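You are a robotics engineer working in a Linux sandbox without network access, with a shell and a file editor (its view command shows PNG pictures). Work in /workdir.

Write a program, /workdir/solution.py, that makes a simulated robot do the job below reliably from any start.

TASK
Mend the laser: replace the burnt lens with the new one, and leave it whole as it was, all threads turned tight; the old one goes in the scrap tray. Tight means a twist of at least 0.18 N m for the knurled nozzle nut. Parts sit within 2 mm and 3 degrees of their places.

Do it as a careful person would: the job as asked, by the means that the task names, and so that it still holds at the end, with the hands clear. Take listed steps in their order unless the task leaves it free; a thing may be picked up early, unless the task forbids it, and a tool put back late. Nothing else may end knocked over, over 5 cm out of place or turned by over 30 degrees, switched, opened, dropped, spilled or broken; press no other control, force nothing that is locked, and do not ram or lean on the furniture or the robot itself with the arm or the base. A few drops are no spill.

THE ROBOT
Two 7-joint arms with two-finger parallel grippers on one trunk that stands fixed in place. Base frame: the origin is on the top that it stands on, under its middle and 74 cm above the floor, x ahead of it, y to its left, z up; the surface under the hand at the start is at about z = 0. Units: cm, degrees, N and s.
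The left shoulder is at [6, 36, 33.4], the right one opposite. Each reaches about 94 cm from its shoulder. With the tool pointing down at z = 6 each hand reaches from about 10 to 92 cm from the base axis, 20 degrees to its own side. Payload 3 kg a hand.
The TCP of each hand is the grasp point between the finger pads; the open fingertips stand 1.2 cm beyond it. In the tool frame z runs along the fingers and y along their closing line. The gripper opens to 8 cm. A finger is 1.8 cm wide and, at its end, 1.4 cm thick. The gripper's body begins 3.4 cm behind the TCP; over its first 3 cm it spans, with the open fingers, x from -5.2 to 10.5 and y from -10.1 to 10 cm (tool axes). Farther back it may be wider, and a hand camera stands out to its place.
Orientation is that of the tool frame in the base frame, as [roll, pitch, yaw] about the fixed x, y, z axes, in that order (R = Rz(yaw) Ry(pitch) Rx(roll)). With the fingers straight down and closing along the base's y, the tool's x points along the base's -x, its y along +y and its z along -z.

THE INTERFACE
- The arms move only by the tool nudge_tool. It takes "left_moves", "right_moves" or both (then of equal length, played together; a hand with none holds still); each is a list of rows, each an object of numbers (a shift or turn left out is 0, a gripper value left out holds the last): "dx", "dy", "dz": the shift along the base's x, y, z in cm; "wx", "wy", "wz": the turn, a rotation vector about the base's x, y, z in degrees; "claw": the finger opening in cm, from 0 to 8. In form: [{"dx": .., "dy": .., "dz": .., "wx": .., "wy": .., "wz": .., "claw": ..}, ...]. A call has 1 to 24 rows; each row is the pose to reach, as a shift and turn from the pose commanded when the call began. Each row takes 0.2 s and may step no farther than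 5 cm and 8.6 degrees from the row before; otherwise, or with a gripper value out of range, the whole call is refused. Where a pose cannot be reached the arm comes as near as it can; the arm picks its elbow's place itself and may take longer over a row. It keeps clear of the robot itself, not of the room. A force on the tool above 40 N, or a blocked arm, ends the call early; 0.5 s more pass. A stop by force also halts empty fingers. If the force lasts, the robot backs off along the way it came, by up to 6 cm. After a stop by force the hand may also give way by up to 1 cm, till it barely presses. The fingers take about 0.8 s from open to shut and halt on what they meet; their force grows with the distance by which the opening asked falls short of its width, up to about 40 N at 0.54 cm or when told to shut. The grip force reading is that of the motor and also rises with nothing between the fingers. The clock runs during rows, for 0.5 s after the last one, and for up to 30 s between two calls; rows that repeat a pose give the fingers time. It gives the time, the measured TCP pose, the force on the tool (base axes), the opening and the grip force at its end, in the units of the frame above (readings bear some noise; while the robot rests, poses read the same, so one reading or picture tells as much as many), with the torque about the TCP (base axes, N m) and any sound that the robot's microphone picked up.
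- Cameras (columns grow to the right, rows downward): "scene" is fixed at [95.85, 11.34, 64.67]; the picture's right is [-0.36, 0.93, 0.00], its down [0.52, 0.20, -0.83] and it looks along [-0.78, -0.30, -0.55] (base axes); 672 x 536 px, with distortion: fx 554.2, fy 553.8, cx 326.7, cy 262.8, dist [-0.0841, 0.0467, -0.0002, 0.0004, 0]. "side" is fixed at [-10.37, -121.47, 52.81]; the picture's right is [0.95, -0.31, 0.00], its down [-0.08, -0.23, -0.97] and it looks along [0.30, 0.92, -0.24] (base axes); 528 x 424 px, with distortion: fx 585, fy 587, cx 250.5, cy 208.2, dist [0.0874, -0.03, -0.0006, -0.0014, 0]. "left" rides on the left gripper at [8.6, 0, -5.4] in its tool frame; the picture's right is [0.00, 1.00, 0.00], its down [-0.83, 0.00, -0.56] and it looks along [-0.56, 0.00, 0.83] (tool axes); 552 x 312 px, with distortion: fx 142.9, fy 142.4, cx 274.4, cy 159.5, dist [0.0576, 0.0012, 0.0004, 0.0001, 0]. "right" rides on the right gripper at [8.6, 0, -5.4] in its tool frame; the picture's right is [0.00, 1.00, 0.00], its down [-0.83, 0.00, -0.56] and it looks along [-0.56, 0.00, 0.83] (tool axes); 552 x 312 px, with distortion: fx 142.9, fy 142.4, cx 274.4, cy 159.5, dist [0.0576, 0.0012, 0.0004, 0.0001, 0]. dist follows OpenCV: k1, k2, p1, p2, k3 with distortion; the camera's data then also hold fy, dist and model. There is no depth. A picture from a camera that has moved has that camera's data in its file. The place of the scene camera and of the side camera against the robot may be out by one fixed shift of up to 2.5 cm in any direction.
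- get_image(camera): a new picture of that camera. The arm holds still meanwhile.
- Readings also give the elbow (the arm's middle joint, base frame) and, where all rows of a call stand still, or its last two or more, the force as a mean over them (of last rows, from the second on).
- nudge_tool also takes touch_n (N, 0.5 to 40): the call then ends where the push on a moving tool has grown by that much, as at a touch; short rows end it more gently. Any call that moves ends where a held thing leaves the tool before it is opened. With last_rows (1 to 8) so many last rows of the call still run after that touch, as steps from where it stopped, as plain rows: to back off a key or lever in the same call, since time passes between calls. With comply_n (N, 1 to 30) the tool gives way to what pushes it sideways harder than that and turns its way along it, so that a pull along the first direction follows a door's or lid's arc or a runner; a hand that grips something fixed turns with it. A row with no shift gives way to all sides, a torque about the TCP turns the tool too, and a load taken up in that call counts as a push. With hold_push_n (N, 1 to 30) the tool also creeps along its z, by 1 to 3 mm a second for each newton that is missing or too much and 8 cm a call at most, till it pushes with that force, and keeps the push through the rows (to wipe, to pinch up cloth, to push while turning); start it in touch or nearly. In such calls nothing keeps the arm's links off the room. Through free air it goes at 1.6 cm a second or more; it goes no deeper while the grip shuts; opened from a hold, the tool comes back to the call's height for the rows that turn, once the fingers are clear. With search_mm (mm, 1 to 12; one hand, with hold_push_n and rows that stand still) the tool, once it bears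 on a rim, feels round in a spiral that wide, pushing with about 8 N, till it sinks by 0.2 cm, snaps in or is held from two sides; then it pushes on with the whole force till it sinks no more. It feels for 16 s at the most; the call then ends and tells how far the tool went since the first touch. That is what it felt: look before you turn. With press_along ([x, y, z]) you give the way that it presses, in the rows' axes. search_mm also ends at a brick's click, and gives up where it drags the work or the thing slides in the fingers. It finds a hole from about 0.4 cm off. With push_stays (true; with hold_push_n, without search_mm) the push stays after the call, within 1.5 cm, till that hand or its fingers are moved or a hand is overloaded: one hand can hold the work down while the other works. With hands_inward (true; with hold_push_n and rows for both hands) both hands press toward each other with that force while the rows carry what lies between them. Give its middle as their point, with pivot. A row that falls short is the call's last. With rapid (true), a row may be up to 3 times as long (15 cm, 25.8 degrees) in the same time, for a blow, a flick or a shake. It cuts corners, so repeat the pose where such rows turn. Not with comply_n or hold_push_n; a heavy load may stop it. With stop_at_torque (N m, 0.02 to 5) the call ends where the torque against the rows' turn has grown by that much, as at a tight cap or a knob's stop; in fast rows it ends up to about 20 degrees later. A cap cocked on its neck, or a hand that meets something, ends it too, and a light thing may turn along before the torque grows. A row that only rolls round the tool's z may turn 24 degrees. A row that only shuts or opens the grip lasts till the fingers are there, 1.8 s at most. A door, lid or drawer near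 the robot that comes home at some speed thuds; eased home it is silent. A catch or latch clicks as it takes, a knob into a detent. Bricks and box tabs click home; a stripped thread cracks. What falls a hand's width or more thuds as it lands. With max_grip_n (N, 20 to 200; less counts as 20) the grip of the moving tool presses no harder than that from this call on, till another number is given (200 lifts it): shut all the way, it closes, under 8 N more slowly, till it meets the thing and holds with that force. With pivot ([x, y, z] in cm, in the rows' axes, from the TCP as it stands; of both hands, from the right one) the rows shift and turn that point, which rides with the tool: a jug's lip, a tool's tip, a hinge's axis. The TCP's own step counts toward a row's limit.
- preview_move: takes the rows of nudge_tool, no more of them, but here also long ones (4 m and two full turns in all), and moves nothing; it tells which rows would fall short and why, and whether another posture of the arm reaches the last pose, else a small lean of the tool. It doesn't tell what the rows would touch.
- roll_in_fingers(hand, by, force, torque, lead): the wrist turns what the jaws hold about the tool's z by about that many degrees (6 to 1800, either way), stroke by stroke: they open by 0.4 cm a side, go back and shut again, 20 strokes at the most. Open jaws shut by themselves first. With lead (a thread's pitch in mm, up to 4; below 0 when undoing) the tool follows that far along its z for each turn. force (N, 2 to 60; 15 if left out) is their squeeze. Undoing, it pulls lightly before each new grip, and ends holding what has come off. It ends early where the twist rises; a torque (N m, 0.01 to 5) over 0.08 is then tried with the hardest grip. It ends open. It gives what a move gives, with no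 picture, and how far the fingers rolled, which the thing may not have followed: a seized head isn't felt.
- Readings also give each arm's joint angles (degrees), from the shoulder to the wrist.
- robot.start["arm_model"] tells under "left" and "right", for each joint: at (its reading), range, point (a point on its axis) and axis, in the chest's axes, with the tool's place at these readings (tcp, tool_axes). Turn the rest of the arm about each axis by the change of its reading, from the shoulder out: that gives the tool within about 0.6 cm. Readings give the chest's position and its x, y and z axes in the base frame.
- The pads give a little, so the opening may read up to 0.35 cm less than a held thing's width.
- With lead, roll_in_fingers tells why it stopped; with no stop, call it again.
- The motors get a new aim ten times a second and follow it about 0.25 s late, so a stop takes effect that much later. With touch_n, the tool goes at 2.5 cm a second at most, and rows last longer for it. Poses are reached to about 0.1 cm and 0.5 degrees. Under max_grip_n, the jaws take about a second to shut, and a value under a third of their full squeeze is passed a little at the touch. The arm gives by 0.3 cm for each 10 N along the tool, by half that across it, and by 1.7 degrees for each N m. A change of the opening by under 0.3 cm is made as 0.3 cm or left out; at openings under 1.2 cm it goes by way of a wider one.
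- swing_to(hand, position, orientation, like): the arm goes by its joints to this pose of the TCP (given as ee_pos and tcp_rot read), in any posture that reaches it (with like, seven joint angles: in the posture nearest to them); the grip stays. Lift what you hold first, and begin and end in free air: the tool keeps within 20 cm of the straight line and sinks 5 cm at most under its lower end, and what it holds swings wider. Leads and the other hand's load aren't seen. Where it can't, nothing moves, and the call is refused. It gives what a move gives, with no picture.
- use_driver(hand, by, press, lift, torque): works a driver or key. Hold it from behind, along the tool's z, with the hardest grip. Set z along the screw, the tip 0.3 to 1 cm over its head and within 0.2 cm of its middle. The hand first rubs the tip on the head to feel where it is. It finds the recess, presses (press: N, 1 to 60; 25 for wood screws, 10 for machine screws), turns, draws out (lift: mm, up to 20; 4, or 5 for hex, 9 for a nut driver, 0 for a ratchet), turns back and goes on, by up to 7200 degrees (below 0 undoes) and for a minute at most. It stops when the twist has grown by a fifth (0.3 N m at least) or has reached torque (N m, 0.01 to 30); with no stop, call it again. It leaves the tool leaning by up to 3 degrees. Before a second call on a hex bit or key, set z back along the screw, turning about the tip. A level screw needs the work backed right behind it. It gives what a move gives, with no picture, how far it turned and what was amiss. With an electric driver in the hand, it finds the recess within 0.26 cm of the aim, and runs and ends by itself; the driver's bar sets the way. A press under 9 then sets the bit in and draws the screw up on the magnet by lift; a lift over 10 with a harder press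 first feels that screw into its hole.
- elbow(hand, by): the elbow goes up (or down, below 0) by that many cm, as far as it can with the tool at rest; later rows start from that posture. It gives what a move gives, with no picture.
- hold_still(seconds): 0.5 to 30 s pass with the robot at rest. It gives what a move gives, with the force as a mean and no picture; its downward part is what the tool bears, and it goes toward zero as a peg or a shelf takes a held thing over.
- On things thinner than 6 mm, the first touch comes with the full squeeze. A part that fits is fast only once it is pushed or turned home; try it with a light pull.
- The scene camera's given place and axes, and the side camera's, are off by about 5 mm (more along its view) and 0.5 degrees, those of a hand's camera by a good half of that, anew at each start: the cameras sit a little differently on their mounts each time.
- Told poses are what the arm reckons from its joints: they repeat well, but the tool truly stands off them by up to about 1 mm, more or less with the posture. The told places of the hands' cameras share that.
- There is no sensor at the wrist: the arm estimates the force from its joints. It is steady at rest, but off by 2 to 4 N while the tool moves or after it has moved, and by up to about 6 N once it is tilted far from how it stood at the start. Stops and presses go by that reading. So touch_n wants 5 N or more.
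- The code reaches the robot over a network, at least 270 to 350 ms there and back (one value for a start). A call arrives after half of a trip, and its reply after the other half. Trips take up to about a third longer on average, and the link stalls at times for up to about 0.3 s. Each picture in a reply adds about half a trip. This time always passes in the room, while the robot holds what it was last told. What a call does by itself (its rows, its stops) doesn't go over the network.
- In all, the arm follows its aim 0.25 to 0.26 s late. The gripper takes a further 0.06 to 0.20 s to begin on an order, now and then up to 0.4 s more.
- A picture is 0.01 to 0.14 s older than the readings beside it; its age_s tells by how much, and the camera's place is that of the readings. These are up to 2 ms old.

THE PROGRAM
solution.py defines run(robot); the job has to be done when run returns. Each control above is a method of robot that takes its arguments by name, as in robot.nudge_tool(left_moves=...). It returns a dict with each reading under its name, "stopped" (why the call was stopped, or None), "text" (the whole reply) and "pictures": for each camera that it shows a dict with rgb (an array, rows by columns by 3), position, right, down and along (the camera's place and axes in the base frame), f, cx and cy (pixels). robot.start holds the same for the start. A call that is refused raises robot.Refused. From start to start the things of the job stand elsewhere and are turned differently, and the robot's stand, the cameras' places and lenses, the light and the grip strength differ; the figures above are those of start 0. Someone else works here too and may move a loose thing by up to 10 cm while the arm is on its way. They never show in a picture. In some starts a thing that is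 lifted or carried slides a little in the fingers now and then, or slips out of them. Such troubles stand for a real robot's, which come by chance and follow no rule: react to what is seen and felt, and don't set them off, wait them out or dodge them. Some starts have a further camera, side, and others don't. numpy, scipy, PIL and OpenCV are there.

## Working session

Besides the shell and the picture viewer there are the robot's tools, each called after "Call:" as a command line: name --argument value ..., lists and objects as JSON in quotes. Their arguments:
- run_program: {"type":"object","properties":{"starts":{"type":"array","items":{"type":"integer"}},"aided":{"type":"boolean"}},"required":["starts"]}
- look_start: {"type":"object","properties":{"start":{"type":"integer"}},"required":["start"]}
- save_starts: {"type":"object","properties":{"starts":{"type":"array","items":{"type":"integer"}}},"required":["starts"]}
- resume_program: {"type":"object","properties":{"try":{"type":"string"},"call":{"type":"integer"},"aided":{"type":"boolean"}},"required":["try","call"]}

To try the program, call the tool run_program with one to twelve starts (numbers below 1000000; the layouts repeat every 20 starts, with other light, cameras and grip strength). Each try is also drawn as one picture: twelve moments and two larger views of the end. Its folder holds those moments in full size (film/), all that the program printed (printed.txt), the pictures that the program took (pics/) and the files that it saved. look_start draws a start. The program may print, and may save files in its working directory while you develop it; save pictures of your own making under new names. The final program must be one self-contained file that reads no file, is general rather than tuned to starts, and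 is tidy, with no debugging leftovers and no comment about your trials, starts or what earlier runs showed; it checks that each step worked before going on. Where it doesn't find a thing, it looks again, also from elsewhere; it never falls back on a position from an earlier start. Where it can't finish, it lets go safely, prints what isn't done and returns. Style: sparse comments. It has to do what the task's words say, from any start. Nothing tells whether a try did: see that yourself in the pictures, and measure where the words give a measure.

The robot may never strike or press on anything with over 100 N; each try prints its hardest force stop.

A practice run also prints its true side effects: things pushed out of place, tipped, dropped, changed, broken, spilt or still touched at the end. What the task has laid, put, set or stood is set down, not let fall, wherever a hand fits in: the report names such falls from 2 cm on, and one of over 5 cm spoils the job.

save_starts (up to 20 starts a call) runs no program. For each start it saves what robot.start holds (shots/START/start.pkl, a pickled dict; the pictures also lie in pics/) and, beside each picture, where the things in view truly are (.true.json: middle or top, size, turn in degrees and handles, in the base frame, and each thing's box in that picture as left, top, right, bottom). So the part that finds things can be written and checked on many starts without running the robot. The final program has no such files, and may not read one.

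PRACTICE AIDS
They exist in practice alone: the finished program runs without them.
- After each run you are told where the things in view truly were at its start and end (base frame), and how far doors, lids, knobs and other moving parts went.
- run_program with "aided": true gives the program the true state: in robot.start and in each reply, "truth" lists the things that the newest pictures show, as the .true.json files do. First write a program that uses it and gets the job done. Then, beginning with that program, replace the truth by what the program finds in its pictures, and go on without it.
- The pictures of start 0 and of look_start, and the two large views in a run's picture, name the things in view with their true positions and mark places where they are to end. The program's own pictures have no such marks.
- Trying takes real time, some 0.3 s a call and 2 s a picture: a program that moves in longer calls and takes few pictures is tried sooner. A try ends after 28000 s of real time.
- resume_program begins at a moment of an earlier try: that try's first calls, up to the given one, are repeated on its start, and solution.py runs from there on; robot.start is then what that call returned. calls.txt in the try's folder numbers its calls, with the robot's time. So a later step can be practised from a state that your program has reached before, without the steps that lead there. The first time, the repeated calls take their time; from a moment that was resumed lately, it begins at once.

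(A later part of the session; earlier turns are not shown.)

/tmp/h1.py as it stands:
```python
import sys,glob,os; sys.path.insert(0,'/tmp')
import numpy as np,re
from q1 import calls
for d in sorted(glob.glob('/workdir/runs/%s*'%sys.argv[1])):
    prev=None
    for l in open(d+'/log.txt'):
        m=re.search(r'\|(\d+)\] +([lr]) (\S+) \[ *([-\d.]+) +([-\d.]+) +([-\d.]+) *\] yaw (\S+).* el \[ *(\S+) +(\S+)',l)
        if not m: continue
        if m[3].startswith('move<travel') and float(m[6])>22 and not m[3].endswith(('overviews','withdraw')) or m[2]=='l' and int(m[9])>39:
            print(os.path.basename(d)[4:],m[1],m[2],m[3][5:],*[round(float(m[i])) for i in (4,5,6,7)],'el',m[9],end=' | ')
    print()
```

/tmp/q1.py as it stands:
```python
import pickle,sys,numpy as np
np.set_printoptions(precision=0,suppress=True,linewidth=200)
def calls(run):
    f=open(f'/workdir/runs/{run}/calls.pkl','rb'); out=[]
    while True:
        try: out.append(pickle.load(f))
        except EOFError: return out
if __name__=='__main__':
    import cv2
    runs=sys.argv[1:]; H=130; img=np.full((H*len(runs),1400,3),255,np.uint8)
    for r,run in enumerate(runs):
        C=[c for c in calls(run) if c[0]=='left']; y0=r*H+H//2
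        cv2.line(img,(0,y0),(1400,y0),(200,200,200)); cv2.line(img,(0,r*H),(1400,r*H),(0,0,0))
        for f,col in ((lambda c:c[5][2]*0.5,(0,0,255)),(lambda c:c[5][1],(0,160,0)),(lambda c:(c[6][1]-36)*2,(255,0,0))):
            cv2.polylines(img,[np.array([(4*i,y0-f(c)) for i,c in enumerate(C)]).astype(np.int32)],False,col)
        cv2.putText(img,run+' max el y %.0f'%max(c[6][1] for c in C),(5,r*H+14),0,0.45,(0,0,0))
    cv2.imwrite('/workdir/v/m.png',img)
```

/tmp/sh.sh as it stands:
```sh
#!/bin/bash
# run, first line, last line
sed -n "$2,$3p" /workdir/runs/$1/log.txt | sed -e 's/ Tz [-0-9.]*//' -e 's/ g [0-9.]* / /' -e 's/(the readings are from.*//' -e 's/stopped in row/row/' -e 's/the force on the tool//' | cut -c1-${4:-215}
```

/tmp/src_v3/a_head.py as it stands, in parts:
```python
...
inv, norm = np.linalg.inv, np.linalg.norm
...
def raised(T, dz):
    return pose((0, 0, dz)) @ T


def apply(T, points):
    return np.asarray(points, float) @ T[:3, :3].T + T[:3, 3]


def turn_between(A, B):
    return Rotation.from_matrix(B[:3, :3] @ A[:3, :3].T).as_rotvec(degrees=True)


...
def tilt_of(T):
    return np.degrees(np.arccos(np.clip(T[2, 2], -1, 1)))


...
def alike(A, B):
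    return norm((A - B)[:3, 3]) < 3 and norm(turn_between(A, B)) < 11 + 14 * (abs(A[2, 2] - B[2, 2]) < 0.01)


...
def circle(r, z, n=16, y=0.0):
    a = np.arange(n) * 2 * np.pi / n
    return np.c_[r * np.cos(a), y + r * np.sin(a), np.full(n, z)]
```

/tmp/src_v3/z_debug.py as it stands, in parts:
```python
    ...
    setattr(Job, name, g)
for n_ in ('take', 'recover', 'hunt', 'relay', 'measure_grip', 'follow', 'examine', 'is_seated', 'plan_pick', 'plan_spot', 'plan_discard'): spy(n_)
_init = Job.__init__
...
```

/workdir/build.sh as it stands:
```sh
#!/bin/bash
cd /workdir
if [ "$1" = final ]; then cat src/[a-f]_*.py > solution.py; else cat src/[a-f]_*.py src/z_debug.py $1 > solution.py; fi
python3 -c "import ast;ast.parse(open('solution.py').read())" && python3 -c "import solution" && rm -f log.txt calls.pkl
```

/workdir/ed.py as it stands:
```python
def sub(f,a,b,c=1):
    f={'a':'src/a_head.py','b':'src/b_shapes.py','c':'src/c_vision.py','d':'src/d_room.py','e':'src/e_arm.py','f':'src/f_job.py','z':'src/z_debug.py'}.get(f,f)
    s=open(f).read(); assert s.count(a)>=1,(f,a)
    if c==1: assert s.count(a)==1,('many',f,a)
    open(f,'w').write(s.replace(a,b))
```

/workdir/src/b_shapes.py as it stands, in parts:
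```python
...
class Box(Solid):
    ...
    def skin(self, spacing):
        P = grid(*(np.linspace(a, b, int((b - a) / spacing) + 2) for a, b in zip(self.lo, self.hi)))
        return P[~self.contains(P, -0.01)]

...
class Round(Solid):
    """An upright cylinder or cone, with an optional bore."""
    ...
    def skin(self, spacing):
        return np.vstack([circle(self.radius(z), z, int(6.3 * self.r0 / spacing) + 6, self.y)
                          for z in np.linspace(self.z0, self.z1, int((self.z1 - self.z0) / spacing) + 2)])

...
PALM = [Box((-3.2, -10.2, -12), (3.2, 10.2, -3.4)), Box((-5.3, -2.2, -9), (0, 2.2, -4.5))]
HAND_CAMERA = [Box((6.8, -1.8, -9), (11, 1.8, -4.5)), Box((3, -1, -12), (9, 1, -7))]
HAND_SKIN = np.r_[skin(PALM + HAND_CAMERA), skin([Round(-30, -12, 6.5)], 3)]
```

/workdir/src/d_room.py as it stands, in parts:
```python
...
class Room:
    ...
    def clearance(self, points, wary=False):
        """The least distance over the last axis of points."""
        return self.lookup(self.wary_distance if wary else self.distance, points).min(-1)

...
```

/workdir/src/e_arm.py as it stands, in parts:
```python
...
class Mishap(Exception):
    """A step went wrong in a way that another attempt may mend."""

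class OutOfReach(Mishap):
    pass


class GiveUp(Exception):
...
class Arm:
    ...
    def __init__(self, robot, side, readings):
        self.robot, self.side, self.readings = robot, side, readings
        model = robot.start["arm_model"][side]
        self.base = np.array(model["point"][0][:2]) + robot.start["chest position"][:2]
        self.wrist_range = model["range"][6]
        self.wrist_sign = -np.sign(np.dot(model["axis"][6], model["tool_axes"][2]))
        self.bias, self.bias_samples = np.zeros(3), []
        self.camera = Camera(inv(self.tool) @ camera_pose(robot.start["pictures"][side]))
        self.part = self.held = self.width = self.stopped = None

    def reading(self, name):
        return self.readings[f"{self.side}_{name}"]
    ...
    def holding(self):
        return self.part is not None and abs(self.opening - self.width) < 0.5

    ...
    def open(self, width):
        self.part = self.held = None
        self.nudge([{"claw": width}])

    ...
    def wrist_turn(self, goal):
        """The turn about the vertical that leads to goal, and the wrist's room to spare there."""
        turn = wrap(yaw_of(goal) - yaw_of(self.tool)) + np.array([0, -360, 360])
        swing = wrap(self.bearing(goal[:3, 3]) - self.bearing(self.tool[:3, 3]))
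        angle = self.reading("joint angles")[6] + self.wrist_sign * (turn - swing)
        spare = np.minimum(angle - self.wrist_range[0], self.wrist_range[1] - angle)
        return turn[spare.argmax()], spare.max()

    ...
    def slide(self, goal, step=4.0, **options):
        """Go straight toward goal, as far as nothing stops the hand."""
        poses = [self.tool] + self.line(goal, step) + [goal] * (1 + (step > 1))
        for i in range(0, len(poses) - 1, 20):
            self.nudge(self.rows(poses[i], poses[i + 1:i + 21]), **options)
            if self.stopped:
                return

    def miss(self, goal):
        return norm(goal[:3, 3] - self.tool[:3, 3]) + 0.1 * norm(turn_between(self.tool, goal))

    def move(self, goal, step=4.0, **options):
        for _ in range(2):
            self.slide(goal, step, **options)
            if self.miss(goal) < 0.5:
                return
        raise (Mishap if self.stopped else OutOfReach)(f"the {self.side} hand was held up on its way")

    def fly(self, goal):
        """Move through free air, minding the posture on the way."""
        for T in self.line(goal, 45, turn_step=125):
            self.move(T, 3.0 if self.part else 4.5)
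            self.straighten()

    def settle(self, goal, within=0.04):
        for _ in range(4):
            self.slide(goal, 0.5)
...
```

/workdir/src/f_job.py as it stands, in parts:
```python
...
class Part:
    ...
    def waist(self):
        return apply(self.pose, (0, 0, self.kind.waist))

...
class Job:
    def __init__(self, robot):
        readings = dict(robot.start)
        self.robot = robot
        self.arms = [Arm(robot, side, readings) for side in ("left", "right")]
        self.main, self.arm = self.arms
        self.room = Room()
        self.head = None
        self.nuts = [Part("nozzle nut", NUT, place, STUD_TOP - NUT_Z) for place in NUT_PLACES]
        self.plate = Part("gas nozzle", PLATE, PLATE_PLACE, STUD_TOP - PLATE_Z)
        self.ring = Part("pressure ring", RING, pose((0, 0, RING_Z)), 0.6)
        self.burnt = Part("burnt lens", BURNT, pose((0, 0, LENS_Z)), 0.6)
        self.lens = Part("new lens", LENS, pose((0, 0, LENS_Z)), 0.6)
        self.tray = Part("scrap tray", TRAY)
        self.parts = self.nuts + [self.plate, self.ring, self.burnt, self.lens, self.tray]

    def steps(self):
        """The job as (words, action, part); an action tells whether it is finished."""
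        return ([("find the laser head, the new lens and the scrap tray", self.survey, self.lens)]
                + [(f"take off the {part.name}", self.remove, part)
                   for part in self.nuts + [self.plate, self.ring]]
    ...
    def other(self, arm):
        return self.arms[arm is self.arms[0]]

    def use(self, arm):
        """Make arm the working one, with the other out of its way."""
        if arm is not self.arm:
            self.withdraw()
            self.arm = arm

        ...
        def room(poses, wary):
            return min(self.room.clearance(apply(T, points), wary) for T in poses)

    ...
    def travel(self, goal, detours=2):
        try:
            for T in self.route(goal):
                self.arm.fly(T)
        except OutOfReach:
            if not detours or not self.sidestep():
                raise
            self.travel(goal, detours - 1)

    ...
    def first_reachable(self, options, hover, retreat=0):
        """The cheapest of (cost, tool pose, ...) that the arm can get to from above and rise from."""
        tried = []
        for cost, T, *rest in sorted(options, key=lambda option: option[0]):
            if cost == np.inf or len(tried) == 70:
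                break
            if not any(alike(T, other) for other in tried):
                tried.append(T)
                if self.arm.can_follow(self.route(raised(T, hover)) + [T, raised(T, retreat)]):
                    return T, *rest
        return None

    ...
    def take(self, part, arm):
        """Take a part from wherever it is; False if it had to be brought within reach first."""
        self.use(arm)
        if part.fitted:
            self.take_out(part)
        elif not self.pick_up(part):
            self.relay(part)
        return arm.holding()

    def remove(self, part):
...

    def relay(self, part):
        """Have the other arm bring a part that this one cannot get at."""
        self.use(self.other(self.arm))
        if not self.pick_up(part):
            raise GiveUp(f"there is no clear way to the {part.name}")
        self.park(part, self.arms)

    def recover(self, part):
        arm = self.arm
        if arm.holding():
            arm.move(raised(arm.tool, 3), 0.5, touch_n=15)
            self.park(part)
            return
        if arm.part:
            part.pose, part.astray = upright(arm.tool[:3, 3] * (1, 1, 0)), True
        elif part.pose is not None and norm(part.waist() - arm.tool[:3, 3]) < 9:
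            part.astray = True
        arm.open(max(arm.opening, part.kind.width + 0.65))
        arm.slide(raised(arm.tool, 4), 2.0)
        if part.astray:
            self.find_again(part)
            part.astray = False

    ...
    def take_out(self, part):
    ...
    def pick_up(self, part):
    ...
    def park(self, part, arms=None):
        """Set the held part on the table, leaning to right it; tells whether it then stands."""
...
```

```bash
cd /workdir && grep -v '^\[' runs/025_start0/log.txt; n=$(grep -n '!!' runs/024_start12/log.txt | head -1 | cut -d: -f1); /tmp/sh.sh 024_start12 $((n-22)) $((n+22)) 230
```

```text
(17.2, -30.5) r 12 b 26  25   9.9b/20  8.9b/22  8.3b/23  6.8r/23  7.5r/23  8.8r/22 11.3b/20
(17.2, -30.5) r 12 b 26  40   5.3b/25  2.1b/27  3.7b/28  3.7b/29  7.6b/28  2.5b/27  4.7r/25
(17.2, -30.5) r 12 b 26  55   3.7b/29  2.1b/31    . /32    . /33  0.4b/32  2.6b/31  4.0b/29
(15.7, -24.2) r 15 b 51  25   6.1r/22  4.1r/24  2.5r/25  1.9r/26  3.1r/25  5.5r/24  9.5b/22
(15.7, -24.2) r 15 b 51  40   0.9b/27    . /29    . /31    . /31    . /31    . /29  1.0b/27
(15.7, -24.2) r 15 b 51  55   0.7b/31    . /34    . /35    . /36    . /35    . /34  0.9b/31
(4.7, -20.3) r 16 b 95  25   6.5r/23  4.2r/25  1.8r/26  0.8r/26  2.8r/26  5.6r/25  8.1r/23
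(4.7, -20.3) r 16 b 95  40   0.7b/28    . /30    . /31    . /32  6.3b/31    . /30  0.5b/28
(4.7, -20.3) r 16 b 95  55     . /31    . /34    . /36  7.6b/36  3.9b/36  6.7b/34  0.6b/31
(7, -24) r 12 b 85  25   3.3r/20  1.8r/21  0.6r/22  8.2r/23  1.1r/22  3.0r/21  4.6r/20
(7, -24) r 12 b 85  40   5.0b/24  3.3b/26  0.9b/28  3.9b/28  0.5b/28  3.3b/26  6.1r/24
(7, -24) r 12 b 85  55   5.0b/28  3.4b/31  1.0b/32    . /33  0.6b/32  3.3b/31  5.0b/28
(19, -38) r 13 b -9  25   8.6r/21  9.1b/22  8.8b/23  9.1b/24  8.9b/23  9.7b/22 10.6b/21
(19, -38) r 13 b -9  40   2.5b/25  0.8b/27  3.7b/29  3.6b/29  3.7b/29  2.7b/27  5.7b/25
(19, -38) r 13 b -9  55   2.7b/29  0.8b/32    . /33    . /34    . /33  1.4b/32  2.9b/29
(22, -28) r 18 b 27  25   3.8b/25  6.2b/27    . /28    . /28    . /28    . /27  3.4r/25
(22, -28) r 18 b 27  40     . /29    . /32    . /33    . /34    . /33    . /32    . /29
(22, -28) r 18 b 27  55     . /33    . /36    . /38    . /38    . /38    . /36    . /33
(0, -22) r 15 b 113  25   0.6r/22  5.6r/24  3.5r/25  2.9r/26  4.3r/25  6.7r/24  2.5r/22
(0, -22) r 15 b 113  40   1.3b/27    . /29    . /31  4.8b/31  0.4b/31  1.8b/29  2.0b/27
(0, -22) r 15 b 113  55   0.5b/31    . /34  3.2b/35  7.3b/36  2.6b/35  4.9b/34  6.7b/31
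(9, -14) r 22 b 82  25     . /29    . /31    . /32    . /33    . /32    . /31    . /29
(9, -14) r 22 b 82  40     . /33    . /36    . /38    . /38    . /38  0.9b/36  3.0b/33
(9, -14) r 22 b 82  55     . /37    . /40  1.2b/42  1.5b/43  1.7b/42  2.2b/40  5.0b/37
[421|186]    l move<descend_onto<pick_up [20.78 -4.79  2.52] yaw 0.2 tilt 0.1 F [0.5, -0.1, -1.2] w 6.71 q1,3,7 52 13 88 el [17 19 59]  
[423|187]    l move<descend_onto<pick_up [20.83 -4.84  2.  ] yaw 0.2 tilt 0.1 F [0.6, 0.0, -1.9] w 6.71 q1,3,7 53 12 89 el [17 19 59]  
[424|188]    l settle<descend_onto<pick_up [20.73 -4.84  1.9 ] yaw -0.3 tilt 0.1 F [1.8, -0.2, -1.6] w 6.71 q1,3,7 53 12 89 el [17 19 59]  
[426|189]    l close<grip<pick_up [20.73 -4.84  1.9 ] yaw -0.2 tilt 0.1 F [1.7, -0.2, -1.7] w 5.04 q1,3,7 53 12 89 el [17 19 59]  
[428|190]    l move<pick_up<take [20.74 -4.79  4.91] yaw -0.2 tilt 0.1 F [0.2, -0.4, -1.1] w 5.04 q1,3,7 49 17 85 el [16 21 61]  
[430|191]    l move<travel<install [20.78 -4.82 13.95] yaw -0.2 tilt 0.1 F [1.4, 0.2, -2.0] w 5.04 q1,3,7 42 28 71 el [10 27 65]  
[434|192]    l move<travel<install [ 30.9  -11.05  13.87] yaw -89.5 tilt 0.2 F [-0.3, 2.8, -2.6] w 5.04 q1,3,7 30 31 -16 el [18 24 61]  
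[436|193]    l straighten<travel<install [ 30.86 -11.14  13.99] yaw -89.5 tilt 0.1 F [1.4, 0.5, -2.1] w 5.04 q1,3,7 43 19 -21 el [16 23 62]  
[437|194]    l move<travel<install [ 30.92 -11.11  10.22] yaw -90.0 tilt 0.1 F [0.7, 1.7, -2.2] w 5.04 q1,3,7 44 17 -19 el [18 21 60]  
[437|195] look 20 measure_grip<install<refit lag [ 0.02 -0.    0.02] true held [0.21 0.06 0.94] tilt 0
[437|195]    fit <genexpr><measure_grip<install at [ 30.99 -11.16   8.36] d [ 0.    0.05 -0.01] [-0. -0. -0.] support 0.74
[437|195]    fit <genexpr><measure_grip<install at [ 30.96 -11.42   8.22] d [-0.22  0.02  0.12] [-0.   -1.25 -0.  ] support 0.75
[437|195] -> measure_grip new lens None held [-0.05  0.05  1.88] tilt 0.1 [([31.0, -10.9, 9.3], -19.0, 0)]
[439|196]    l settle<install<refit [ 30.85 -11.09   8.82] yaw -90.0 tilt 0.1 F [0.4, 0.8, -1.3] w 5.04 q1,3,7 44 16 -18 el [18 21 60]  
[442|197]    l lower<install<refit [ 30.94 -11.19   8.09] yaw -90.2 tilt 0.3 F [-0.1, -2.2, 0.1] w 5.0 q1,3,7 45 16 -18 el [19 20 59] row 8 (left hand):  changed by as much as was asked 
[444|198]    l lower<install<refit [ 30.92 -11.19   8.07] yaw -89.7 tilt 0.3 F [0.8, -2.9, 7.6] w 5.0 q1,3,7 44 16 -18 el [19 20 59]  
[445|199]    l open<install<refit [ 30.92 -11.18   8.07] yaw -89.7 tilt 0.3 F [0.4, 0.1, 0.0] w 6.19 q1,3,7 44 16 -18 el [19 20 59]  
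[447|200]    l move<install<refit [ 30.85 -10.91  10.77] yaw -89.7 tilt 0.3 F [0.4, 0.7, -2.8] w 6.19 q1,3,7 43 18 -20 el [17 22 60]  
[448|201]    l move<install<refit [ 30.92 -11.28  11.2 ] yaw -89.7 tilt 0.3 F [0.9, -1.0, -2.0] w 6.19 q1,3,7 43 18 -20 el [18 22 60]  
[448|202] look 21 look<install<refit lag [-0.    0.04 -0.04]
[448|202]    fit is_seated<install<refit at [ 30.92 -11.09   6.17] d [-0.02  0.03  0.17] [3.96 2.41 0.  ] support 0.88
[448|202] -> is_seated new lens False [ 30.94 -11.12   6.  ] [([31.0, -11.0, 7.1], -16.0, 5)]
[448|202] !! Trying again: the new lens does not sit right.
[448|202] == recover new lens
[450|203]    l open<recover<persist [ 30.91 -11.28  11.18] yaw -89.7 tilt 0.3 F [1.0, -0.9, -2.1] w 6.19 q1,3,7 43 18 -20 el [18 22 60]  
[452|204]    l recover<persist<run [ 30.87 -11.28  15.15] yaw -89.7 tilt 0.3 F [0.1, -0.1, -1.6] w 6.19 q1,3,7 42 20 -22 el [16 24 62]  
[452|205] look 22 look<find_again<recover lag [-0.    0.   -0.01]
[452|205]    fit is_seated<find_again<recover at [ 30.92 -11.18   6.03] d [-0.03 -0.06  0.03] [ 3.28  1.65 -0.  ] support 0.98
[452|205] -> is_seated new lens False [ 30.94 -11.12   6.  ] [([31.0, -11.0, 7.1], -16.0, 5)]
[452|205] == hunt new lens
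[452|206]    preview l [ 30.94 -11.12  31.  ] yaw -17 tilt 0 True
[456|207]    l move<travel<overviews [ 30.95 -11.02  31.07] yaw -17.0 tilt 0.1 F [0.5, 1.2, -1.4] w 6.19 q1,3,7 43 18 44 el [ 9 29 65]  
[456|208] look 23 look<overviews<seek lag [ 0.   -0.01 -0.03]
[459|209]    l roll<swivel<overviews [ 30.94 -11.13  31.  ] yaw 162.5 tilt 0.3 F [0.5, 1.4, -0.8] w 6.19 q1,3,7 44 18 -136 el [ 9 29 65]  
[459|210] look 24 look<overviews<seek lag [ 0.08  0.   -0.01]
[459|211]    preview l [ 31.08 -11.19  14.43] yaw 133 tilt 0 True
[465|212]    l move<travel<close_views [ 31.07 -11.05  22.78] yaw -91.8 tilt 0.3 F [1.1, 0.5, -1.0] w 6.19 q1,3,7 44 18 -28 el [12 27 64]  
[469|213]    l move<travel<close_views [ 31.04 -11.23  14.42] yaw 12.8 tilt 0.4 F [1.3, 0.5, -0.9] w 6.19 q1,3,7 57 5 77 el [14 22 62]  
[469|214] look 25 look<close_views<examine lag [ 0.02 -0.02  0.01]
[471|215]    l roll<swivel<close_views [ 31.12 -11.25  14.39] yaw -107.5 tilt 0.2 F [0.8, -0.1, -0.7] w 6.19 q1,3,7 39 22 -38 el [17 23 62]  
[471|216] look 26 look<close_views<examine lag [-0.03 -0.    0.03]
[474|217]    l roll<swivel<close_views [ 31.11 -11.2   14.36] yaw 132.7 tilt 0.3 F [1.0, 1.4, -0.7] w 6.19 q1,3,7 21 40 -151 el [20 25 61]  
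[476|218]    l straighten<swivel<close_views [ 31.09 -11.33  14.48] yaw 132.5 tilt 0.5 F [0.8, -0.1, -1.2] w 6.19 q1,3,7 42 20 -160 el [16 23 62]  
[476|219] look 27 look<close_views<examine lag [ 0.01 -0.03 -0.03]
[476|219]    lying [ 31.19 -11.37   7.5 ] -> [ 30.95 -11.11   7.13] tilt 5 support 0.91
```

```bash
cd /workdir && grep -h 'leant' runs/020_start18/log.txt runs/020_start4/log.txt | cut -c1-330 | head; cat > /tmp/p7.py <<'E'
exec(open('/workdir/ed.py').read())
sub('b','''HAND_SKIN = np.r_[skin(PALM + HAND_CAMERA), skin([Round(-30, -12, 6.5)], 3)]
''','''HAND_SKIN = np.r_[skin(PALM + HAND_CAMERA), skin([Round(-30, -12, 6.5)], 3)]
WRIST_SWEEP = np.vstack([circle(r, z, 40) for r, z in ((16.5, -20.7), (14.2, -15.3), (10, -13.2))])
''')
sub('f','''        arm = self.arm
        wrist, spare = apply(T, (0, 0, -25)), arm.wrist_turn(T)[1]
        if spare < 12 or not 28 < arm.radius(wrist) < 82:
            return np.inf
        return (0.6 * max(25 - self.other(arm).radius(wrist), 0) + 0.25 * max(17 - norm(wrist[:2]), 0)
                + 0.02 * max(45 - spare, 0))
''','''        arm = self.arm
        wrist, spare = apply(T, (0, 0, -25)), arm.wrist_turn(T)[1]
        radius = arm.radius(wrist)
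        if spare < 12 or not 28 < radius < 82:
            return np.inf
        if tilt_of(T) < 165:
            # The forearm joins the wrist off the tool's axis, mostly on the side of its base.
            sweep = apply(T, WRIST_SWEEP)
            sweep = sweep[arm.radius(sweep) < max(radius, arm.radius(T[:3, 3])) + 2]
            if min(self.room.clearance(sweep), sweep[:, 2].min()) < 0.2:
                return np.inf
        forearm = wrist[:2] + (arm.base - wrist[:2]) * 9 / radius
        return (0.6 * max(25 - self.other(arm).radius(wrist), 0) + 0.02 * max(45 - spare, 0)
                + 0.4 * max(17 - min(norm(wrist[:2]), norm(forearm)), 0))
''')
sub('f','''            if not any(alike(T, other) for other in tried):
''','''            if not any(alike(T, other) for other in tried) and not self.arm.was_blocked_near(T):
''')
sub('e','''        self.part = self.held = self.width = self.stopped = None
''','''        self.part = self.held = self.width = self.stopped = None
        self.blocked_at = []
''')
sub('e','''            if self.miss(goal) < 0.5:
                return
        raise (Mishap if self.stopped else OutOfReach)(f"the {self.side} hand was held up on its way")
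''','''            if self.miss(goal) < 0.5:
                return
            if "blocked" in (self.stopped or ""):
                self.blocked_at.append(goal)
                raise Hemmed(f"the {self.side} arm was blocked")
        if self.stopped:
            raise Mishap(f"the {self.side} hand met something")
        raise Hemmed(f"the {self.side} hand fell short")

    def was_blocked_near(self, T):
        return any(norm((T - goal)[:3, 3]) < 8 and norm(turn_between(T, goal)) < 30 for goal in self.blocked_at)
''')
sub('e','''class OutOfReach(Mishap):
    pass
''','''class Hemmed(Mishap):
    """The arm itself, not its hand, kept a move from being made."""
''')
sub('f','except OutOfReach:','except Hemmed:')
sub('f','''            arm.move(raised(arm.tool, 3), 0.5, touch_n=15)
            self.park(part)
            return
''','''            arm.slide(raised(arm.tool, 3), 0.5, touch_n=15)
            self.park(part)
            return
''')
sub('f','''        """Take a part from wherever it is; False if it had to be brought within reach first."""
        self.use(arm)
        if part.fitted:
            self.take_out(part)
        elif not self.pick_up(part):
            self.relay(part)
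        return arm.holding()
''','''        """Take a part from wherever it is; False if the other arm had to bring it within reach."""
        if part.fitted:
            self.use(arm)
            self.take_out(part)
            return True
        helper = self.other(arm)
        for taker in (helper, arm) if helper.radius(part.waist()) < 19 else (arm, helper):
            self.use(taker)
            if self.pick_up(part):
                if taker is helper:
                    self.park(part, self.arms)
                return taker is arm
        raise GiveUp(f"there is no clear way to the {part.name}")
''')
sub('f','''    def relay(self, part):
        """Have the other arm bring a part that this one cannot get at."""
        self.use(self.other(self.arm))
        if not self.pick_up(part):
            raise GiveUp(f"there is no clear way to the {part.name}")
        self.park(part, self.arms)

''','')
sub('z',"'take', 'recover', 'hunt', 'relay', 'measure_grip'","'take', 'recover', 'hunt', 'measure_grip'")
E
python3 /tmp/p7.py && ./build.sh; grep -n '!!' runs/024_start0/log.txt;  n=$(grep -n '!!' runs/024_start0/log.txt | sed -n 2p | cut -d: -f1); /tmp/sh.sh 024_start0 $((n-12)) $((n+75)) 190 | grep -v 'preview\|straighten\|look '
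```

```text
[304|134]    l move<use<scrap [36.02  3.37 35.71] yaw -75.9 tilt 0.7 F [0.1, -0.8, -0.6] Tz 0.12 w 6.71 g 0.1 q1,3,7 93 -42 -13 el [12 44 64] stopped in row 4 (left hand): the arm was blocked (forearm on something outside) ['the left forearm leant on something, up to 60 N', 'hardest press of base, trunk or arm so far: 40 N']
[305|135]    l move<use<scrap [37.06  4.67 36.66] yaw -72.3 tilt 0.8 F [-0.1, -1.1, -1.0] Tz 0.09 w 6.71 g 0.0 q1,3,7 87 -37 -13 el [10 44 65] stopped in row 2 (left hand): the arm was blocked (forearm on something outside) ['the left forearm leant on something, up to 64 N', 'hardest press of base, trunk or arm so far: 44 N']
[499|243]    l move<travel<pick_up [51.04 23.   49.21] yaw -19.7 tilt 2.2 F [-1.4, 0.0, -0.3] Tz 0.16 w 6.71 g 0.0 q1,3,7 47 -26 4 el [ 6 41 66] stopped in row 4 (left hand): the arm was blocked ['the left forearm leant on something, up to 44 N']
[500|244]    l move<travel<pick_up [48.12 20.14 46.45] yaw -26.3 tilt 3.2 F [-2.0, -0.1, -0.7] Tz 0.16 w 6.71 g 0.1 q1,3,7 48 -23 3 el [ 4 43 65] stopped in row 3 (left hand): the arm was blocked (forearm on something outside) ['the left forearm leant on something, up to 40 N']
[612|310]    l move<rise_to<use [18.76  5.9  16.28] yaw 128.4 tilt 2.1 F [0.3, 0.7, 0.2] Tz 0.0 w 6.71 g 0.0 q1,3,7 -64 122 -134 el [18 44 63] stopped in row 5 (left hand): the arm was blocked (upper arm on something outside) ['the left upper arm leant on something, up to 341 N', 'hardest press of base, trunk or arm so far: 335 
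[614|311]    l move<rise_to<use [18.66  5.25 16.63] yaw 128.1 tilt 1.1 F [0.2, -0.5, 0.5] Tz 0.08 w 6.71 g 0.0 q1,3,7 -63 122 -135 el [18 44 63] stopped in row 3 (left hand): the arm was blocked (upper arm on something outside) ['the left upper arm leant on something, up to 94 N', 'hardest press of base, trunk or arm so far: 335
[617|313]    l recover<transfer<run [18.73  4.08 17.82] yaw 128.1 tilt 1.1 F [0.1, -0.2, 0.1] Tz 0.13 w 6.71 g 0.0 q1,3,7 -61 122 -134 el [18 43 63] stopped in row 3 (left hand): the arm was blocked (upper arm on something outside) ['the left upper arm leant on something, up to 58 N', 'hardest press of base, trunk or arm so far:
[634|322]    l move<travel<close_views [31.09 -0.54 28.81] yaw -177.3 tilt 0.2 F [-0.5, 0.1, 1.0] Tz 0.06 w 6.71 g 0.1 q1,3,7 -54 115 -93 el [22 45 61] stopped in row 4 (left hand): the arm was blocked (upper arm on something outside) ['the left upper arm leant on something, up to 50 N', 'hardest press of base, trunk or arm so f
[635|323]    l move<travel<close_views [31.18 -0.46 28.77] yaw -176.8 tilt 0.3 F [-0.1, -0.2, 1.7] Tz 0.11 w 6.71 g 0.0 q1,3,7 -54 115 -93 el [22 45 61] stopped in row 2 (left hand): the arm was blocked (upper arm on something outside) ['the left upper arm leant on something, up to 33 N', 'hardest press of base, trunk or arm so 
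[637|325]    l recover<transfer<run [31.13 -0.55 29.21] yaw -176.9 tilt 0.5 F [-0.1, -0.7, -0.5] Tz 0.08 w 6.71 g 0.1 q1,3,7 -54 115 -93 el [22 45 61] stopped in row 2 (left hand): the arm was blocked (upper arm on something outside) ['the left upper arm leant on something, up to 36 N', 'hardest press of base, trunk or arm so fa
73:[142|62] !! Trying again: the nozzle nut slipped.
235:[452|201] !! Trying again: the new lens slipped.
274:[507|232] !! Trying again: the new lens slipped.
565:[975|467] !! The lens is replaced and the head is whole and tight.
[436|192]    l move<travel<pick_up [ 16.23 -23.03   4.66] yaw 0.3 tilt 25.1 F [-0.4, -1.1, 1.0] w 6.71 q1,3,7 55 22 60 el [19 13 52]  
[436|193] -> follow new lens True [ 15.8  -22.96  -0.  ] [([15.6, -23.1, 1.0], -178.0, 0)]
[439|194]    l move<descend_onto<pick_up [ 16.17 -22.93   2.28] yaw 0.3 tilt 25.1 F [0.0, -1.7, -0.3] w 6.71 q1,3,7 57 20 59 el [19 12 51]  
[441|195]    l move<descend_onto<pick_up [ 16.17 -22.96   1.8 ] yaw 0.3 tilt 25.1 F [0.1, -1.5, 0.5] w 6.71 q1,3,7 57 20 59 el [19 12 51]  
[442|196]    l settle<descend_onto<pick_up [ 16.17 -22.96   1.8 ] yaw -0.2 tilt 25.1 F [0.0, -1.1, 0.2] w 6.71 q1,3,7 57 20 58 el [19 12 51]  
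[444|197]    l close<grip<pick_up [ 16.15 -22.97   1.8 ] yaw -0.2 tilt 24.7 F [0.3, 0.1, 0.7] w 5.11 q1,3,7 57 20 59 el [19 11 51]  
[447|198]    l move<pick_up<take [ 16.15 -23.01   4.83] yaw -0.2 tilt 24.7 F [0.9, -2.4, -1.1] w 5.11 q1,3,7 56 20 60 el [18 13 53]  
[447|199] -> plan_spot new lens True cpu 0.4
[449|200]    l move<travel<park [ 16.13 -23.02  11.8 ] yaw -0.2 tilt 24.7 F [1.1, -0.1, -1.0] w 5.11 q1,3,7 55 21 62 el [17 15 56]  
[452|201]    l move<travel<park [ 32.19 -26.22  11.8 ] yaw -60.1 tilt 25.0 F [-1.3, -0.2, 0.0] w 3.13 q1,3,7 49 28 16 el [23 10 44] row 9 (left hand): the held thing left the tool 
[452|201] !! Trying again: the new lens slipped.
[452|201] == recover new lens
[454|202]    l open<recover<persist [ 32.21 -26.22  11.8 ] yaw -60.1 tilt 25.0 F [-1.1, -0.3, 0.2] w 5.87 q1,3,7 50 28 16 el [23 10 44]  
[456|203]    l recover<persist<run [ 32.2  -26.23  15.83] yaw -60.1 tilt 25.0 F [0.0, -1.2, -1.2] w 5.87 q1,3,7 49 29 16 el [22 11 46]  
[456|203] == hunt new lens
[460|205]    l move<travel<overviews [ 32.21 -26.24  30.98] yaw -22.2 tilt 0.3 F [0.0, -0.3, -0.9] w 5.87 q1,3,7 45 28 52 el [18 19 59]  
[462|207]    l roll<swivel<overviews [ 32.15 -26.23  30.94] yaw 157.4 tilt 0.3 F [-0.2, -1.6, 0.7] w 5.87 q1,3,7 24 56 -118 el [23 21 56]  
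[472|212]    l move<travel<close_views [ 32.15 -24.89  20.24] yaw -97.0 tilt 0.3 F [-0.4, -0.8, -1.4] w 5.87 q1,3,7 67 0 -30 el [15 16 58]  
[476|213]    l move<travel<close_views [ 32.11 -23.77   9.42] yaw 8.4 tilt 0.2 F [0.2, -1.4, -0.4] w 5.87 q1,3,7 82 -16 66 el [12 11 54]  
[480|216]    l roll<swivel<close_views [ 32.25 -23.64   9.47] yaw -111.9 tilt 0.3 F [-0.7, -1.2, -0.8] w 5.87 q1,3,7 46 22 -32 el [22 15 53]  
[483|218]    l roll<swivel<close_views [ 32.22 -23.71   9.41] yaw 128.2 tilt 0.4 F [0.5, -1.7, -0.4] w 5.87 q1,3,7 28 43 -141 el [27 18 51]  
[484|220]    lying [ 32.   -24.     0.95] -> [ 32.18 -23.83   0.95] tilt 0 support 0.88
[484|220] -> examine new lens True [ 32.18 -23.83  -0.  ] [([32.1, -24.0, 1.0], 126.0, 0)]
[484|220] == take new lens
[484|221] -> plan_pick new lens True cpu 0.5
[488|222]    l open<spread<pick_up [ 32.34 -23.6    9.43] yaw 128.0 tilt 0.5 F [-0.3, -0.5, -0.4] w 6.67 q1,3,7 42 26 -151 el [23 16 53]  
[491|223]    l move<travel<pick_up [ 32.11 -23.81   4.67] yaw 90.3 tilt 0.2 F [1.3, -1.4, 1.2] w 6.67 q1,3,7 38 31 -182 el [26 15 49]  
[492|225] -> follow new lens True [ 32.19 -23.7    0.  ] [([32.1, -24.0, 1.0], 126.0, 0)]
[495|226]    l move<descend_onto<pick_up [ 32.16 -23.72   2.45] yaw 90.3 tilt 0.2 F [-0.5, -1.1, -0.5] w 6.67 q1,3,7 46 22 -187 el [24 13 49]  
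[497|227]    l move<descend_onto<pick_up [ 32.19 -23.69   2.01] yaw 90.3 tilt 0.2 F [-0.3, -0.8, -0.8] w 6.67 q1,3,7 46 21 -187 el [24 13 49]  
[498|228]    l settle<descend_onto<pick_up [ 32.19 -23.69   2.01] yaw 90.3 tilt 0.3 F [-0.3, -0.8, -0.8] w 6.67 q1,3,7 46 21 -187 el [24 13 49]  
[500|229]    l close<grip<pick_up [ 32.27 -23.69   2.02] yaw 90.0 tilt 0.1 F [0.8, -0.2, -1.0] w 5.08 q1,3,7 46 22 -187 el [24 13 49]  
[503|230]    l move<pick_up<take [ 32.22 -23.66   4.97] yaw 90.0 tilt 0.1 F [1.7, -1.4, -2.3] w 5.08 q1,3,7 45 23 -188 el [23 14 51]  
[505|231]    l move<travel<install [ 32.25 -23.64  14.97] yaw 90.0 tilt 0.1 F [0.0, 0.0, -1.1] w 5.08 q1,3,7 42 28 -191 el [21 17 56]  
[507|232]    l move<travel<install [ 32.17 -21.74  15.04] yaw 117.4 tilt 0.1 F [-0.6, -0.5, 0.6] w 0.79 q1,3,7 44 24 -166 el [20 18 57] row 4 (left hand): the held thing left the tool ['hear
[507|232] !! Trying again: the new lens slipped.
[507|232] == recover new lens
[508|233]    l open<recover<persist [ 32.17 -21.74  15.02] yaw 117.4 tilt 0.1 F [-0.5, -0.4, 0.5] w 5.81 q1,3,7 44 24 -166 el [20 18 57]  
[510|234]    l recover<persist<run [ 32.16 -21.75  19.03] yaw 117.4 tilt 0.1 F [-0.7, -1.9, -1.3] w 5.81 q1,3,7 42 26 -168 el [19 19 58]  
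[510|234] == hunt new lens
[515|236]    l move<travel<overviews [ 32.16 -21.77  25.02] yaw -131.6 tilt 0.3 F [1.6, -2.1, -2.3] w 5.81 q1,3,7 57 10 -63 el [15 20 60]  
[519|237]    l move<travel<overviews [ 32.18 -21.72  31.04] yaw -20.6 tilt 0.4 F [0.5, -1.6, -0.4] w 5.81 q1,3,7 66 0 45 el [13 21 62]  
[522|239]    l roll<swivel<overviews [ 32.2  -21.69  30.99] yaw 158.7 tilt 0.5 F [0.1, -1.4, 0.0] w 5.81 q1,3,7 49 19 -132 el [15 22 61]  
[528|242]    l move<travel<close_views [ 32.18 -22.69  20.27] yaw -95.6 tilt 0.3 F [0.8, 0.5, -0.1] w 5.81 q1,3,7 62 4 -28 el [15 18 59]  
[532|243]    l move<travel<close_views [ 32.29 -23.83   9.44] yaw 8.7 tilt 0.4 F [0.7, -0.4, -0.7] w 5.81 q1,3,7 80 -14 66 el [13 11 54]  
[536|246]    l roll<swivel<close_views [ 32.36 -23.78   9.52] yaw -112.0 tilt 0.3 F [-0.3, -0.7, -1.1] w 5.81 q1,3,7 45 23 -32 el [22 15 53]  
[539|248]    l roll<swivel<close_views [ 32.39 -23.73   9.47] yaw 128.3 tilt 0.5 F [-0.2, -0.3, 0.3] w 5.81 q1,3,7 28 44 -140 el [27 18 51]  
[540|250]    lying [ 32.5  -23.75   0.95] -> [ 32.29 -23.75   0.95] tilt 0 support 0.90
[540|250] -> examine new lens True [ 32.29 -23.75  -0.  ] [([32.2, -23.9, 1.0], 155.0, 0)]
[540|250] == take new lens
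[540|251] -> plan_pick new lens True cpu 0.4
[544|252]    l open<spread<pick_up [ 32.46 -23.61   9.49] yaw 128.2 tilt 0.4 F [0.9, 1.2, -1.5] w 6.71 q1,3,7 41 27 -150 el [23 16 53]  
[547|253]    l move<travel<pick_up [ 32.28 -23.75   4.66] yaw 90.1 tilt 0.1 F [1.2, -1.3, -1.0] w 6.71 q1,3,7 37 32 -182 el [26 16 49]  
[548|255] -> follow new lens True [ 32.25 -23.58   0.  ] [([32.2, -23.9, 1.0], 155.0, 0)]
[551|256]    l move<descend_onto<pick_up [ 32.19 -23.56   2.38] yaw 90.2 tilt 0.1 F [-0.5, 0.8, -1.4] w 6.71 q1,3,7 46 22 -187 el [24 14 49]  
[553|257]    l move<descend_onto<pick_up [ 32.32 -23.53   2.02] yaw 90.2 tilt 0.4 F [0.5, -0.3, -1.1] w 6.71 q1,3,7 46 21 -187 el [24 13 49]  
[554|258]    l settle<descend_onto<pick_up [ 32.22 -23.57   2.  ] yaw 90.2 tilt 0.1 F [0.5, -0.2, -0.8] w 6.71 q1,3,7 46 22 -187 el [24 13 49]  
[556|259]    l close<grip<pick_up [ 32.21 -23.58   2.  ] yaw 90.2 tilt 0.1 F [0.4, -0.2, -0.8] w 5.09 q1,3,7 46 22 -187 el [24 13 49]  
[558|260]    l move<pick_up<take [ 32.22 -23.59   4.94] yaw 90.2 tilt 0.1 F [0.0, -0.7, -3.0] w 5.09 q1,3,7 44 23 -188 el [23 14 51]  
[561|261]    l move<travel<install [ 32.22 -23.59  14.93] yaw 90.2 tilt 0.1 F [2.4, -0.8, -1.6] w 5.09 q1,3,7 41 28 -191 el [21 18 56]  
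```

```bash
cd /workdir && python3 /tmp/q1.py $(ls runs | grep ^024) && python3 /tmp/h1.py 024 | cut -c1-420
```

```text
start0 190 l travel<pick_up 48 -5 27 -4 el 26 | 
start11 179 l travel<pick_up 58 5 34 -48 el 31 | start11 267 l travel<close_views 39 -6 31 -118 el 30 | start11 268 l travel<close_views 54 -2 30 -34 el 26 | start11 270 l travel<close_views 69 7 30 50 el 26 | start11 271 l travel<close_views 69 7 29 50 el 26 | start11 280 l travel<close_views 43 -5 23 -94 el 28 | 
start12 182 l travel<pick_up 45 4 27 -4 el 32 | start12 212 l travel<close_views 31 -11 23 -92 el 27 | 
start13 13 r travel<calibrate 47 -58 32 -49 el -35 | start13 15 r travel<calibrate 50 -22 25 -24 el -33 | 
start15 182 l travel<pick_up 55 5 35 -95 el 29 | 
start16 199 l travel<pick_up 56 6 35 -95 el 30 | 
start17 131 l travel<park 26 -1 26 -90 el 36 | start17 132 l travel<park 40 28 26 -50 el 41 | start17 179 l travel<pick_up 47 -2 31 -74 el 29 | start17 200 l travel<pick_up 26 -1 25 -90 el 35 | start17 201 l travel<pick_up 40 28 25 -90 el 41 | start17 210 l travel<install 40 28 26 -90 el 36 | start17 211 l travel<install 26 -1 26 -90 el 34 | 
start19 187 l travel<pick_up 57 1 26 -49 el 27 | 
start2 174 l travel<pick_up 55 -3 33 -49 el 28 | 
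start3 178 l travel<pick_up 43 1 28 -4 el 31 | 
start4 217 l travel<pick_up 52 3 34 -45 el 32 | 
start5 182 l travel<pick_up 51 -1 28 -119 el 29 | 
```

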